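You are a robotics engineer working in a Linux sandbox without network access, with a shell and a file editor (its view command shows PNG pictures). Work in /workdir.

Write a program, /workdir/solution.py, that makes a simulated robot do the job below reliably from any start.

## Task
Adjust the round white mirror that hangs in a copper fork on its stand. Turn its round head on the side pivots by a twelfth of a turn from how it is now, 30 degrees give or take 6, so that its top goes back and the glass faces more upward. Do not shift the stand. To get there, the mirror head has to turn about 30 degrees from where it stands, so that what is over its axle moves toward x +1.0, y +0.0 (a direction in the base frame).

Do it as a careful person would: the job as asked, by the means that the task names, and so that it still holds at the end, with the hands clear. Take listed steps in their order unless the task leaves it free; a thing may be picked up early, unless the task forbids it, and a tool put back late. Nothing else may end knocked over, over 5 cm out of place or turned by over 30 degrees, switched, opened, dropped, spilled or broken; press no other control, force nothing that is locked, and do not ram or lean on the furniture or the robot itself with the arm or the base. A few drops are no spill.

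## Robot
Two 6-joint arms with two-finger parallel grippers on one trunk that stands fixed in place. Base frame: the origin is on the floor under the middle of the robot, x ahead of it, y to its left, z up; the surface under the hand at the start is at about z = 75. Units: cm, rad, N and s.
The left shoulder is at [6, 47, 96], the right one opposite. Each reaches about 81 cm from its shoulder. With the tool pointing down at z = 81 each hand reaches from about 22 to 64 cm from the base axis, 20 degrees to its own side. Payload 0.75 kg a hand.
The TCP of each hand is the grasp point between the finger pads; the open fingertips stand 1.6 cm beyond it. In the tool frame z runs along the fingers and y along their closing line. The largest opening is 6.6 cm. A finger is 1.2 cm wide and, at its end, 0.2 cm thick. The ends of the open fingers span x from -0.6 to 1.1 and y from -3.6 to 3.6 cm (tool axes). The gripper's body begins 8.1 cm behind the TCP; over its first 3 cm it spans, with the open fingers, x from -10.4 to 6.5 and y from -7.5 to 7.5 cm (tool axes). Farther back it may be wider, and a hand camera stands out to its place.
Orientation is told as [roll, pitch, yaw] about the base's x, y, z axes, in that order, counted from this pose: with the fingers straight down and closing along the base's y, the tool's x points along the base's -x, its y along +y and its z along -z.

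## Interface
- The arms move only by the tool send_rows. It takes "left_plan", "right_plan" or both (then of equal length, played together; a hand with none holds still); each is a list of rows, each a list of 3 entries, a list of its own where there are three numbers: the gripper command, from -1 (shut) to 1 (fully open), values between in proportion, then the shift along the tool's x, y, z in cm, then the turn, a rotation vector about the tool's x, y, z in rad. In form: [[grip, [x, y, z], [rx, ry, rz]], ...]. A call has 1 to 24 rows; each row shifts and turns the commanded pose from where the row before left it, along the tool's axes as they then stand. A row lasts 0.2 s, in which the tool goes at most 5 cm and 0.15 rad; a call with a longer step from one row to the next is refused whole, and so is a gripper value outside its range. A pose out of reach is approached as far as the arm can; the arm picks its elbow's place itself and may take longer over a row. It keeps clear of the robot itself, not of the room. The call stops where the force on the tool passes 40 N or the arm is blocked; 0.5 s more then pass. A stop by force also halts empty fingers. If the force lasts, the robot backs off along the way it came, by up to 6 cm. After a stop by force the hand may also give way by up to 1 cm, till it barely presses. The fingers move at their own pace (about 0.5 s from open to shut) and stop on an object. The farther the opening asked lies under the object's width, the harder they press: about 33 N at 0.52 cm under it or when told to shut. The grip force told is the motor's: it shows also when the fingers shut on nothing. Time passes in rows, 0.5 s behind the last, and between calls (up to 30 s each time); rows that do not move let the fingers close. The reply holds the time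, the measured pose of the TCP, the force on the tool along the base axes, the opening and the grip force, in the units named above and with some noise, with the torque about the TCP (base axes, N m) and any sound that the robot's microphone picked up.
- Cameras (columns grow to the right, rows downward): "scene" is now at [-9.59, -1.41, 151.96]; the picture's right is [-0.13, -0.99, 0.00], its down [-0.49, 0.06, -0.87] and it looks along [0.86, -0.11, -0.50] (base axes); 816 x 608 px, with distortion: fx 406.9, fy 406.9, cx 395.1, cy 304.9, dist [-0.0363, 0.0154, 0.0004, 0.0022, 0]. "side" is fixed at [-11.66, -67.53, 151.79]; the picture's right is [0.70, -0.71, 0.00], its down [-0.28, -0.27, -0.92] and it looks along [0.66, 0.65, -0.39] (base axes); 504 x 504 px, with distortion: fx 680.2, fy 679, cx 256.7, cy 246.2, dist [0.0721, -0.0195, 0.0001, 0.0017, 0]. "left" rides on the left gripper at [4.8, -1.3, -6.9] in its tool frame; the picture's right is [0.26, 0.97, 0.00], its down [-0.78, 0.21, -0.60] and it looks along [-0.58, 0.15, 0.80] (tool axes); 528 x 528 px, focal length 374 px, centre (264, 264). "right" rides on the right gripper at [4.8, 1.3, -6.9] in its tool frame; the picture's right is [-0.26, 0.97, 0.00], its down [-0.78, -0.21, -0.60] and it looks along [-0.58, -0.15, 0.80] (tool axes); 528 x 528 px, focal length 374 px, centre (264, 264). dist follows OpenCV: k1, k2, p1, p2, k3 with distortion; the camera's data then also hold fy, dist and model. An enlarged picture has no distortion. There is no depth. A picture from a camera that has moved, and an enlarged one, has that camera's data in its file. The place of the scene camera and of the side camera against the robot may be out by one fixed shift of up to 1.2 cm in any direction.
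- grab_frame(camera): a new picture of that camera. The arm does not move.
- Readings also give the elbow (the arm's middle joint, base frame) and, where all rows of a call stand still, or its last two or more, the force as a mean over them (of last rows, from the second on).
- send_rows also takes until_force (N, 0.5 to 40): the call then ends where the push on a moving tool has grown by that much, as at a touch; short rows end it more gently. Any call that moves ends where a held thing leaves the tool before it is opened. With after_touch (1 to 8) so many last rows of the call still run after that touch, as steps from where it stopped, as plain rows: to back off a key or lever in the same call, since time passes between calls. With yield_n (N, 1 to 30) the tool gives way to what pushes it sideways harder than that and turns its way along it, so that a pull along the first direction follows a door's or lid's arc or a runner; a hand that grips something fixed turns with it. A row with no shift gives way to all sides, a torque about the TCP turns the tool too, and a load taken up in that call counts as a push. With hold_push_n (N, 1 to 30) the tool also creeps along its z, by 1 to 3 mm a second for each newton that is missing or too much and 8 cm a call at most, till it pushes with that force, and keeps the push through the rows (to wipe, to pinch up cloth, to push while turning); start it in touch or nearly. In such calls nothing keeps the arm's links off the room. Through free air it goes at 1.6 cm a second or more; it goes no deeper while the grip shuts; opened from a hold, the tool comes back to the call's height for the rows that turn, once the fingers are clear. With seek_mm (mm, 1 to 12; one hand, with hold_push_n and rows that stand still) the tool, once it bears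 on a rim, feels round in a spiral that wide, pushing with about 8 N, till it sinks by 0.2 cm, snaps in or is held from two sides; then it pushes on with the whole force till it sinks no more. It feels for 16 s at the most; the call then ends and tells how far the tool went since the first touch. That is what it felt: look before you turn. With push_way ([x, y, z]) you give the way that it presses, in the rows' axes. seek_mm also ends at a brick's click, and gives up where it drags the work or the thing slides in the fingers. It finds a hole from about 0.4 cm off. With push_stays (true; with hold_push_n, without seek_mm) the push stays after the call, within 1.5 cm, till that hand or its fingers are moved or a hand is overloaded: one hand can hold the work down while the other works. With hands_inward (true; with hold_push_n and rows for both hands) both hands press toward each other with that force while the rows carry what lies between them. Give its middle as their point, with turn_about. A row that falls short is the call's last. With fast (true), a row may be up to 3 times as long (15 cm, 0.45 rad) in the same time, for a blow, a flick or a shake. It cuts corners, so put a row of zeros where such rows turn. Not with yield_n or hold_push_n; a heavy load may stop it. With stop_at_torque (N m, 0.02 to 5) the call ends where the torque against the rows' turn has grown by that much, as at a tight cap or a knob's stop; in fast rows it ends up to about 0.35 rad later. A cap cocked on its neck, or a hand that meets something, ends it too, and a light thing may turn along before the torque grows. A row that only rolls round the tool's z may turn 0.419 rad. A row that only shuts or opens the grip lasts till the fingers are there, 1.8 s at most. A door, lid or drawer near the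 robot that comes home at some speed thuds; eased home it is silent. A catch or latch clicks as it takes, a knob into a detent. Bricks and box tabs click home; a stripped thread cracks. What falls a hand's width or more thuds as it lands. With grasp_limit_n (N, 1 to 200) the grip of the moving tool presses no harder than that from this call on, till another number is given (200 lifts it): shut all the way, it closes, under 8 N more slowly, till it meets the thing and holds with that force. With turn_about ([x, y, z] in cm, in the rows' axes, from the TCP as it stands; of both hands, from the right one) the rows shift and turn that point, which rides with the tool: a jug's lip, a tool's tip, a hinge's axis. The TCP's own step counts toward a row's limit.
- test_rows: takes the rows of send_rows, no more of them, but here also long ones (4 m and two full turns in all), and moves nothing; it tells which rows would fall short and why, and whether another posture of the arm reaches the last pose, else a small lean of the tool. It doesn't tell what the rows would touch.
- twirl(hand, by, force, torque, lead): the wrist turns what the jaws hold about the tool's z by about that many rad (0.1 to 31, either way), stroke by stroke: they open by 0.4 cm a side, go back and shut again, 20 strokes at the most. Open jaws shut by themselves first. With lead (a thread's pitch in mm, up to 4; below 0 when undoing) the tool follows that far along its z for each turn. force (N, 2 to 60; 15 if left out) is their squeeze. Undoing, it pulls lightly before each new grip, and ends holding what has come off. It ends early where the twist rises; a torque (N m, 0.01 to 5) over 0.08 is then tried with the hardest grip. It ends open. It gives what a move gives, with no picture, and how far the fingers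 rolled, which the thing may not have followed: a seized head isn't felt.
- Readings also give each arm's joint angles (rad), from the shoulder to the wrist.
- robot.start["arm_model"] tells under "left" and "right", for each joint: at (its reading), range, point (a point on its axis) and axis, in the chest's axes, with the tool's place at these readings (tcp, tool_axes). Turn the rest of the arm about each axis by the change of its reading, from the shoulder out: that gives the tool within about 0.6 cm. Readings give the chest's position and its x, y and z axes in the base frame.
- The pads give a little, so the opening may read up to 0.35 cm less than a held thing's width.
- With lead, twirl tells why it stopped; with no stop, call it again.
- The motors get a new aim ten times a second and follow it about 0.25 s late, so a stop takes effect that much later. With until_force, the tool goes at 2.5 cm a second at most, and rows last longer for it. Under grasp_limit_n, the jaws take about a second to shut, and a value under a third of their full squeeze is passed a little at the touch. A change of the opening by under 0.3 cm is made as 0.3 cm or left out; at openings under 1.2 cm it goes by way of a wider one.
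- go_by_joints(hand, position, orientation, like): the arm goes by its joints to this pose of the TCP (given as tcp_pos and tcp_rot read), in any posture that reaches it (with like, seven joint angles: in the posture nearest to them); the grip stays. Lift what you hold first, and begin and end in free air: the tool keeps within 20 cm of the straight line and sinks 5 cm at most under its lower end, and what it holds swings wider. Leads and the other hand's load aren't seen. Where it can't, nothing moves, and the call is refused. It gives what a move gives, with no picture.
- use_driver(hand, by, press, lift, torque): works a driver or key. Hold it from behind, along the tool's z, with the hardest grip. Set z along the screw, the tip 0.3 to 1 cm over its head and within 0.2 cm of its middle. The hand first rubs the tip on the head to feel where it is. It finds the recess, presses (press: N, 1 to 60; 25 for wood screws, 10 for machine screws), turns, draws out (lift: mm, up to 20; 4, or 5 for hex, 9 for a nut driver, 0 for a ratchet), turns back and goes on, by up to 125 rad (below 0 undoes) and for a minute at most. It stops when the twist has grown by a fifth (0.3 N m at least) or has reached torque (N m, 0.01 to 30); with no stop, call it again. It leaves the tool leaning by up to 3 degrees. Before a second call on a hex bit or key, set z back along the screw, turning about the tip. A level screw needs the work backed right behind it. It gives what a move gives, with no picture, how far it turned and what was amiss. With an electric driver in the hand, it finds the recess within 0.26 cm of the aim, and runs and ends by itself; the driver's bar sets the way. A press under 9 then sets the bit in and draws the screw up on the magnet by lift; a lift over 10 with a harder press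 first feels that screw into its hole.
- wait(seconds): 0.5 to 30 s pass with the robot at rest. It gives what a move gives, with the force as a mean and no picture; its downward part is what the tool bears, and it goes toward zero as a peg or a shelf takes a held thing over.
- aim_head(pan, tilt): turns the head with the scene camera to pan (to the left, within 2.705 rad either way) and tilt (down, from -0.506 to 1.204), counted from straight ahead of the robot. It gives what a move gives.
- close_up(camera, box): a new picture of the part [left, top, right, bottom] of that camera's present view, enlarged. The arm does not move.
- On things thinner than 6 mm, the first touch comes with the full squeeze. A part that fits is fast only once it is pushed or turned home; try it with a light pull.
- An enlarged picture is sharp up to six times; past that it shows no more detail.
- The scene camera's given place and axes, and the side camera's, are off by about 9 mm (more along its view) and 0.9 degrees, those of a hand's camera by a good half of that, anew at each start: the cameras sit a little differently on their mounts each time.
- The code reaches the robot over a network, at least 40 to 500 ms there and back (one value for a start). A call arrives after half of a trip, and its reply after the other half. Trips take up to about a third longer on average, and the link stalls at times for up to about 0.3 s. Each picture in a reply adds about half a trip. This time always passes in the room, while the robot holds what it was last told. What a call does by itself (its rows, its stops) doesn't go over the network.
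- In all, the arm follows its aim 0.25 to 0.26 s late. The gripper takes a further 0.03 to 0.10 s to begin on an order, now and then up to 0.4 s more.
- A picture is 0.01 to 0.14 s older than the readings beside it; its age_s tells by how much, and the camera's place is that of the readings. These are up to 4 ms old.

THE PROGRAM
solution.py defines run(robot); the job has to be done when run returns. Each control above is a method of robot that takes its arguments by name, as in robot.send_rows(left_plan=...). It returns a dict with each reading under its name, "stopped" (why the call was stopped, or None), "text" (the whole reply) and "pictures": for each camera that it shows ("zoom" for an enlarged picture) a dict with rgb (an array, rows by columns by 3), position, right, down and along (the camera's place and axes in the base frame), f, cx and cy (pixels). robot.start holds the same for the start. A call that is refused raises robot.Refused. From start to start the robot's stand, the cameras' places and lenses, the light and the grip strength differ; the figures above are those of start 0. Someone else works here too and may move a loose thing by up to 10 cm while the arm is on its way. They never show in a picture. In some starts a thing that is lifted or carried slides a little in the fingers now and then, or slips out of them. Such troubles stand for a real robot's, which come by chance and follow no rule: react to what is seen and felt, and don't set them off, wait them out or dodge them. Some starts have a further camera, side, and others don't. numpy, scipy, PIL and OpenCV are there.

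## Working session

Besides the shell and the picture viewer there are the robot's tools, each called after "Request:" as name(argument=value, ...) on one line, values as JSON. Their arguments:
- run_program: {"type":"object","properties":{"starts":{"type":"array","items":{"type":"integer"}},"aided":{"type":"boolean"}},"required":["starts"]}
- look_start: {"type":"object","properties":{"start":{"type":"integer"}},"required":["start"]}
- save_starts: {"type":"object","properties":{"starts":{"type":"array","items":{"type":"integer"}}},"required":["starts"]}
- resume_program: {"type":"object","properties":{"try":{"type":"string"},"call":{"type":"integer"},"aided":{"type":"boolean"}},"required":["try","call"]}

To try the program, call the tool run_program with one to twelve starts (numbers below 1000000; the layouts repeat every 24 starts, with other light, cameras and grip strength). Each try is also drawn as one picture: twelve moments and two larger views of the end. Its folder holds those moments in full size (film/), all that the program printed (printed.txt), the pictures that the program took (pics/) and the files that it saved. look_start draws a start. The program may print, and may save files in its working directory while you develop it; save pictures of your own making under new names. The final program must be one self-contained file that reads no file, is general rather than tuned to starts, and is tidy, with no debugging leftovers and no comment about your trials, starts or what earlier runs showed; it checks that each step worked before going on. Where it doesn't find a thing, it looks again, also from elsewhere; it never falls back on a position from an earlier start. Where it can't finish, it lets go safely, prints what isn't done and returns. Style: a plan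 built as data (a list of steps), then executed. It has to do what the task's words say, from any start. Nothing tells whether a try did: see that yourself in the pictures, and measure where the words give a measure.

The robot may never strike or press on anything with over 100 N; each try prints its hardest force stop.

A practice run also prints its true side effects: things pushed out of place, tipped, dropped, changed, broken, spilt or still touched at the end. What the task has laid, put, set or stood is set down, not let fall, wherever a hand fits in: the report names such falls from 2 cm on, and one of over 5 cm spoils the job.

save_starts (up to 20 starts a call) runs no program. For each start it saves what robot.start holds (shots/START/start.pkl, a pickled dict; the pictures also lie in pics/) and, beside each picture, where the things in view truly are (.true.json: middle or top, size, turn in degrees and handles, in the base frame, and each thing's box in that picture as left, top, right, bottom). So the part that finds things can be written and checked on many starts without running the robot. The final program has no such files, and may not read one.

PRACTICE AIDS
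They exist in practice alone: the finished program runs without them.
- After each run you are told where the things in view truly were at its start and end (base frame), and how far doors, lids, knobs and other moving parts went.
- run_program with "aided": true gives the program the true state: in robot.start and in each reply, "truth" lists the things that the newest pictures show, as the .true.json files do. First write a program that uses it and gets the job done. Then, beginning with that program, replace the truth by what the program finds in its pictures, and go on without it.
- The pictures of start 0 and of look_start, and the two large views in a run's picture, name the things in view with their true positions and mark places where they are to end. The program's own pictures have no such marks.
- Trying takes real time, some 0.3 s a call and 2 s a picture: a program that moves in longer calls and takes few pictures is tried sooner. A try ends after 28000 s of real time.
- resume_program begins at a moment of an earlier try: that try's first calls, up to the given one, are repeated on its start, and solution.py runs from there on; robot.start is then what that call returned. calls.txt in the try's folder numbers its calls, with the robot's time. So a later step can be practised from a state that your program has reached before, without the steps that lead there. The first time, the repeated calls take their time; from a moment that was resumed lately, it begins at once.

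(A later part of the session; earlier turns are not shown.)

Request:
run_program(starts=[7301,15872,29443,58116,83659,131407,199998,286541,402760,537219,668882,945005])

```text
start 7301: the program ran to its end; ended at 86 s after 56 calls; force stops 0; side effects: none; picture: runs/035_start7301/film.png
truly, at the start (base frame, cm): mirror head middle [46.2, -5.0, 96.0], turned to 0.0 degrees (shut 0.0, open 50.0); lid middle [50.0, 68.5, 87.7], turned -78.0 degrees; lid middle [55.5, 46.5, 79.8], turned -70.0 degrees; rinsing dish middle [47.5, 58.0, 77.3], turned -90.0 degrees
truly, at the end (base frame, cm): mirror head middle [46.2, -5.0, 96.0], turned to 30.0 degrees (shut 0.0, open 50.0); lid middle [50.0, 68.5, 87.7], turned -78.0 degrees; lid middle [55.5, 46.5, 79.8], turned -70.0 degrees; rinsing dish middle [47.5, 58.0, 77.3], turned -90.0 degrees
truly, parts that move: mirror head turns from 0 (shut) to 50 (open) degrees: 0 at the start, 0 to 30 on the way, 30 at the end; mirror light button slides from 0 (shut) to 2 (open) mm: -0 at the start, -0 to -0 on the way, -0 at the end; powder compact lid turns from 0 (shut) to 125 (open) degrees: 110 at the start, 110 to 110 on the way, 110 at the end; locking flap turns from 0 (shut) to 100 (open) degrees: -0 at the start, -0 to -0 on the way, -0 at the end
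Done: the head has turned back by 30.7 degrees, and the stand is 0.0 cm from where it was.

start 15872: the program ran to its end; ended at 80 s after 54 calls; force stops 0; side effects: none; picture: runs/035_start15872/film.png
truly, at the start (base frame, cm): mirror head middle [46.2, -5.0, 96.0], turned to 0.0 degrees (shut 0.0, open 50.0); lid middle [50.0, 68.5, 87.7], turned -78.0 degrees; lid middle [55.5, 46.5, 79.8], turned -70.0 degrees; rinsing dish middle [47.5, 58.0, 77.3], turned -90.0 degrees
truly, at the end (base frame, cm): mirror head middle [46.2, -5.0, 96.0], turned to 30.9 degrees (shut 0.0, open 50.0); lid middle [50.0, 68.5, 87.7], turned -78.0 degrees; lid middle [55.5, 46.5, 79.8], turned -70.0 degrees; rinsing dish middle [47.5, 58.0, 77.3], turned -90.0 degrees
truly, parts that move: mirror head turns from 0 (shut) to 50 (open) degrees: 0 at the start, 0 to 30.9 on the way, 30.9 at the end; powder compact lid turns from 0 (shut) to 125 (open) degrees: 110 at the start, 110 to 110 on the way, 110 at the end; mirror light button slides from 0 (shut) to 2 (open) mm: -0 at the start, -0 to -0 on the way, -0 at the end; locking flap turns from 0 (shut) to 100 (open) degrees: -0 at the start, -0 to -0 on the way, -0 at the end
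Done: the head has turned back by 31.3 degrees, and the stand is 0.0 cm from where it was.

start 29443: the program ran to its end; ended at 92 s after 57 calls; force stops 0; side effects: none; picture: runs/035_start29443/film.png
truly, at the start (base frame, cm): mirror head middle [46.2, -5.0, 96.0], turned to 0.0 degrees (shut 0.0, open 50.0); lid middle [50.0, 68.5, 87.7], turned -78.0 degrees; lid middle [55.5, 46.5, 79.8], turned -70.0 degrees; rinsing dish middle [47.5, 58.0, 77.3], turned -90.0 degrees
truly, at the end (base frame, cm): mirror head middle [46.5, -5.2, 96.0], turned to 30.0 degrees (shut 0.0, open 50.0); lid middle [50.0, 68.5, 87.7], turned -78.0 degrees; lid middle [55.5, 46.5, 79.8], turned -70.0 degrees; rinsing dish middle [47.5, 58.0, 77.3], turned -90.0 degrees
truly, parts that move: mirror head turns from 0 (shut) to 50 (open) degrees: 0 at the start, 0 to 30 on the way, 30 at the end; powder compact lid turns from 0 (shut) to 125 (open) degrees: 110 at the start, 110 to 110 on the way, 110 at the end; mirror light button slides from 0 (shut) to 2 (open) mm: -0 at the start, -0 to -0 on the way, -0 at the end; locking flap turns from 0 (shut) to 100 (open) degrees: -0 at the start, -0 to -0 on the way, -0 at the end
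Done: the head has turned back by 30.4 degrees, and the stand is 0.4 cm from where it was.

start 58116: the program ran to its end; ended at 83 s after 58 calls; force stops 0; side effects: none; picture: runs/035_start58116/film.png
truly, at the start (base frame, cm): mirror head middle [46.2, -5.0, 96.0], turned to 0.0 degrees (shut 0.0, open 50.0); lid middle [50.0, 68.5, 87.7], turned -78.0 degrees; lid middle [55.5, 46.5, 79.8], turned -70.0 degrees; rinsing dish middle [47.5, 58.0, 77.3], turned -90.0 degrees
truly, at the end (base frame, cm): mirror head middle [46.3, -5.0, 96.0], turned to 30.1 degrees (shut 0.0, open 50.0); lid middle [50.0, 68.5, 87.7], turned -78.0 degrees; lid middle [55.5, 46.5, 79.8], turned -70.0 degrees; rinsing dish middle [47.5, 58.0, 77.3], turned -90.0 degrees
truly, parts that move: mirror head turns from 0 (shut) to 50 (open) degrees: 0 at the start, 0 to 30.1 on the way, 30.1 at the end; powder compact lid turns from 0 (shut) to 125 (open) degrees: 110 at the start, 110 to 110 on the way, 110 at the end; mirror light button slides from 0 (shut) to 2 (open) mm: -0 at the start, -0 to -0 on the way, -0 at the end; locking flap turns from 0 (shut) to 100 (open) degrees: -0 at the start, -0 to -0 on the way, -0 at the end
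Done: the head has turned back by 30.6 degrees, and the stand is 0.0 cm from where it was.

start 83659: the program ran to its end; ended at 75 s after 54 calls; force stops 0; side effects: none; picture: runs/035_start83659/film.png
truly, at the start (base frame, cm): mirror head middle [46.2, -5.0, 96.0], turned to 0.0 degrees (shut 0.0, open 50.0); lid middle [50.0, 68.5, 87.7], turned -78.0 degrees; lid middle [55.5, 46.5, 79.8], turned -70.0 degrees; rinsing dish middle [47.5, 58.0, 77.3], turned -90.0 degrees
truly, at the end (base frame, cm): mirror head middle [46.5, -5.2, 96.0], turned to 30.3 degrees (shut 0.0, open 50.0); lid middle [50.0, 68.5, 87.7], turned -78.0 degrees; lid middle [55.5, 46.5, 79.8], turned -70.0 degrees; rinsing dish middle [47.5, 58.0, 77.3], turned -90.0 degrees
truly, parts that move: mirror head turns from 0 (shut) to 50 (open) degrees: 0 at the start, 0 to 30.3 on the way, 30.3 at the end; mirror light button slides from 0 (shut) to 2 (open) mm: -0 at the start, -0 to -0 on the way, -0 at the end; powder compact lid turns from 0 (shut) to 125 (open) degrees: 110 at the start, 110 to 110 on the way, 110 at the end; locking flap turns from 0 (shut) to 100 (open) degrees: -0 at the start, -0 to -0 on the way, -0 at the end
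Done: the head has turned back by 30.8 degrees, and the stand is 0.3 cm from where it was.

start 131407: the program ran to its end; ended at 83 s after 54 calls; force stops 0; side effects: none; picture: runs/035_start131407/film.png
truly, at the start (base frame, cm): mirror head middle [46.2, -10.0, 96.0], turned to 0.0 degrees (shut 0.0, open 50.0); lid middle [50.0, 63.5, 87.7], turned -78.0 degrees; rinsing dish middle [47.5, 53.0, 77.3], turned -90.0 degrees; micellar water bottle middle [50.0, 63.5, 81.6], turned -78.0 degrees; lid middle [55.5, 41.5, 79.8], turned -70.0 degrees
truly, at the end (base frame, cm): mirror head middle [46.2, -10.0, 96.0], turned to 29.6 degrees (shut 0.0, open 50.0); lid middle [50.0, 63.5, 87.7], turned -78.0 degrees; rinsing dish middle [47.5, 53.0, 77.3], turned -90.0 degrees; micellar water bottle middle [50.0, 63.5, 81.6], turned -78.0 degrees; lid middle [55.5, 41.5, 79.8], turned -70.0 degrees
truly, parts that move: mirror head turns from 0 (shut) to 50 (open) degrees: 0 at the start, 0 to 29.6 on the way, 29.6 at the end; powder compact lid turns from 0 (shut) to 125 (open) degrees: 110 at the start, 110 to 110 on the way, 110 at the end; mirror light button slides from 0 (shut) to 2 (open) mm: -0 at the start, -0 to -0 on the way, -0 at the end; locking flap turns from 0 (shut) to 100 (open) degrees: -0 at the start, -0 to -0 on the way, -0 at the end
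Done: the head has turned back by 30.3 degrees, and the stand is 0.0 cm from where it was.

start 199998: the program ran to its end; ended at 97 s after 57 calls; force stops 0; side effects: none; picture: runs/035_start199998/film.png
truly, at the start (base frame, cm): mirror head middle [51.2, -5.0, 96.0], turned to 0.0 degrees (shut 0.0, open 50.0); lid middle [55.0, 68.5, 87.7], turned -78.0 degrees
truly, at the end (base frame, cm): mirror head middle [51.2, -5.0, 96.0], turned to 29.9 degrees (shut 0.0, open 50.0); lid middle [55.0, 68.5, 87.7], turned -78.0 degrees
truly, parts that move: mirror head turns from 0 (shut) to 50 (open) degrees: 0 at the start, 0 to 29.9 on the way, 29.9 at the end; powder compact lid turns from 0 (shut) to 125 (open) degrees: 110 at the start, 110 to 110 on the way, 110 at the end; mirror light button slides from 0 (shut) to 2 (open) mm: -0 at the start, -0 to -0 on the way, -0 at the end; locking flap turns from 0 (shut) to 100 (open) degrees: -0 at the start, -0 to -0 on the way, -0 at the end
Done: the head has turned back by 30.5 degrees, and the stand is 0.0 cm from where it was.

start 286541: the program ran to its end; ended at 74 s after 53 calls; force stops 0; side effects: none; picture: runs/035_start286541/film.png
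truly, at the start (base frame, cm): mirror head middle [46.2, -5.0, 96.0], turned to 0.0 degrees (shut 0.0, open 50.0); lid middle [50.0, 68.5, 87.7], turned -78.0 degrees; lid middle [55.5, 46.5, 79.8], turned -70.0 degrees; rinsing dish middle [47.5, 58.0, 77.3], turned -90.0 degrees
truly, at the end (base frame, cm): mirror head middle [46.4, -5.1, 96.0], turned to 28.6 degrees (shut 0.0, open 50.0); lid middle [50.0, 68.5, 87.7], turned -78.0 degrees; lid middle [55.5, 46.5, 79.8], turned -70.0 degrees; rinsing dish middle [47.5, 58.0, 77.3], turned -90.0 degrees
truly, parts that move: mirror head turns from 0 (shut) to 50 (open) degrees: 0 at the start, 0 to 28.6 on the way, 28.6 at the end; powder compact lid turns from 0 (shut) to 125 (open) degrees: 110 at the start, 110 to 110 on the way, 110 at the end; mirror light button slides from 0 (shut) to 2 (open) mm: -0 at the start, -0 to -0 on the way, -0 at the end; locking flap turns from 0 (shut) to 100 (open) degrees: -0 at the start, -0 to -0 on the way, -0 at the end
Done: the head has turned back by 28.9 degrees, and the stand is 0.2 cm from where it was.

start 402760: the program ran to its end; ended at 75 s after 52 calls; force stops 0; side effects: none; picture: runs/035_start402760/film.png
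truly, at the start (base frame, cm): mirror head middle [46.2, -5.0, 96.0], turned to 0.0 degrees (shut 0.0, open 50.0); lid middle [50.0, 68.5, 87.7], turned -78.0 degrees; lid middle [55.5, 46.5, 79.8], turned -70.0 degrees; rinsing dish middle [47.5, 58.0, 77.3], turned -90.0 degrees
truly, at the end (base frame, cm): mirror head middle [46.3, -5.1, 96.0], turned to 28.5 degrees (shut 0.0, open 50.0); lid middle [50.0, 68.5, 87.7], turned -78.0 degrees; lid middle [55.5, 46.5, 79.8], turned -70.0 degrees; rinsing dish middle [47.5, 58.0, 77.3], turned -90.0 degrees
truly, parts that move: mirror head turns from 0 (shut) to 50 (open) degrees: 0 at the start, 0 to 28.5 on the way, 28.5 at the end; powder compact lid turns from 0 (shut) to 125 (open) degrees: 110 at the start, 110 to 110 on the way, 110 at the end; mirror light button slides from 0 (shut) to 2 (open) mm: -0 at the start, -0 to -0 on the way, -0 at the end; locking flap turns from 0 (shut) to 100 (open) degrees: -0 at the start, -0 to -0 on the way, -0 at the end
Done: the head has turned back by 28.7 degrees, and the stand is 0.1 cm from where it was.

start 537219: the program ran to its end; ended at 80 s after 53 calls; force stops 0; side effects: none; picture: runs/035_start537219/film.png
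truly, at the start (base frame, cm): mirror head middle [51.2, -5.0, 96.0], turned to 0.0 degrees (shut 0.0, open 50.0); lid middle [55.0, 68.5, 87.7], turned -78.0 degrees
truly, at the end (base frame, cm): mirror head middle [51.3, -5.1, 96.0], turned to 29.6 degrees (shut 0.0, open 50.0); lid middle [55.0, 68.5, 87.7], turned -78.0 degrees
truly, parts that move: mirror head turns from 0 (shut) to 50 (open) degrees: 0 at the start, 0 to 29.6 on the way, 29.6 at the end; powder compact lid turns from 0 (shut) to 125 (open) degrees: 110 at the start, 110 to 110 on the way, 110 at the end; mirror light button slides from 0 (shut) to 2 (open) mm: -0 at the start, -0 to -0 on the way, -0 at the end; locking flap turns from 0 (shut) to 100 (open) degrees: -0 at the start, -0 to -0 on the way, -0 at the end
Done: the head has turned back by 30.1 degrees, and the stand is 0.1 cm from where it was.

start 668882: the program ran to its end; ended at 82 s after 56 calls; force stops 0; side effects: none; picture: runs/035_start668882/film.png
truly, at the start (base frame, cm): mirror head middle [46.2, -5.0, 96.0], turned to 0.0 degrees (shut 0.0, open 50.0); lid middle [50.0, 68.5, 87.7], turned -78.0 degrees; lid middle [55.5, 46.5, 79.8], turned -70.0 degrees; rinsing dish middle [47.5, 58.0, 77.3], turned -90.0 degrees
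truly, at the end (base frame, cm): mirror head middle [46.3, -5.1, 96.0], turned to 30.6 degrees (shut 0.0, open 50.0); lid middle [50.0, 68.5, 87.7], turned -78.0 degrees; lid middle [55.5, 46.5, 79.8], turned -70.0 degrees; rinsing dish middle [47.5, 58.0, 77.3], turned -90.0 degrees
truly, parts that move: mirror head turns from 0 (shut) to 50 (open) degrees: 0 at the start, 0 to 30.6 on the way, 30.6 at the end; powder compact lid turns from 0 (shut) to 125 (open) degrees: 110 at the start, 110 to 110 on the way, 110 at the end; mirror light button slides from 0 (shut) to 2 (open) mm: -0 at the start, -0 to -0 on the way, -0 at the end; locking flap turns from 0 (shut) to 100 (open) degrees: -0 at the start, -0 to -0 on the way, -0 at the end
Done: the head has turned back by 31.2 degrees, and the stand is 0.1 cm from where it was.

start 945005: the program ran to its end; ended at 93 s after 58 calls; force stops 0; side effects: none; picture: runs/035_start945005/film.png
truly, at the start (base frame, cm): mirror head middle [46.2, -5.0, 96.0], turned to 0.0 degrees (shut 0.0, open 50.0); lid middle [50.0, 68.5, 87.7], turned -78.0 degrees; lid middle [55.5, 46.5, 79.8], turned -70.0 degrees; rinsing dish middle [47.5, 58.0, 77.3], turned -90.0 degrees
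truly, at the end (base frame, cm): mirror head middle [46.3, -5.0, 96.0], turned to 29.8 degrees (shut 0.0, open 50.0); lid middle [50.0, 68.5, 87.7], turned -78.0 degrees; lid middle [55.5, 46.5, 79.8], turned -70.0 degrees; rinsing dish middle [47.5, 58.0, 77.3], turned -90.0 degrees
truly, parts that move: mirror head turns from 0 (shut) to 50 (open) degrees: 0 at the start, 0 to 29.8 on the way, 29.8 at the end; powder compact lid turns from 0 (shut) to 125 (open) degrees: 110 at the start, 110 to 110 on the way, 110 at the end; mirror light button slides from 0 (shut) to 2 (open) mm: -0 at the start, -0 to -0 on the way, -0 at the end; locking flap turns from 0 (shut) to 100 (open) degrees: -0 at the start, -0 to -0 on the way, -0 at the end
Done: the head has turned back by 30.6 degrees, and the stand is 0.2 cm from where it was.
```

View /workdir/runs/035_start29443/film.png

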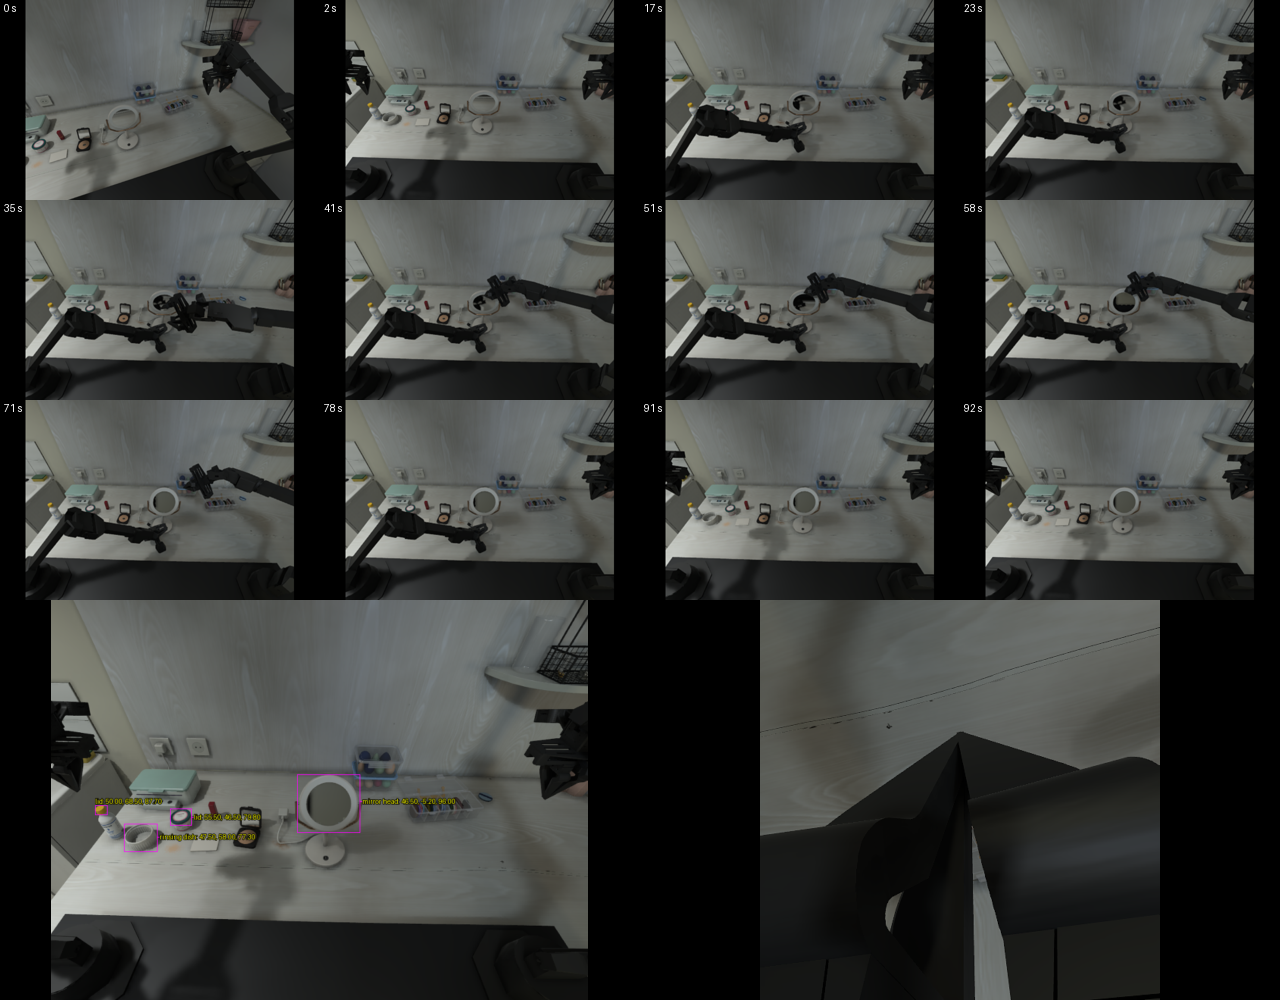

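```bash
cd /workdir && cmp solution.py runs/035_start29443/solution.py && echo "solution.py is the file that ran"; cat runs/035_*/printed.txt | grep -c "^Done"; cat runs/035_*/printed.txt | grep -c "Could not"
```

```text
solution.py is the file that ran
12
0
```

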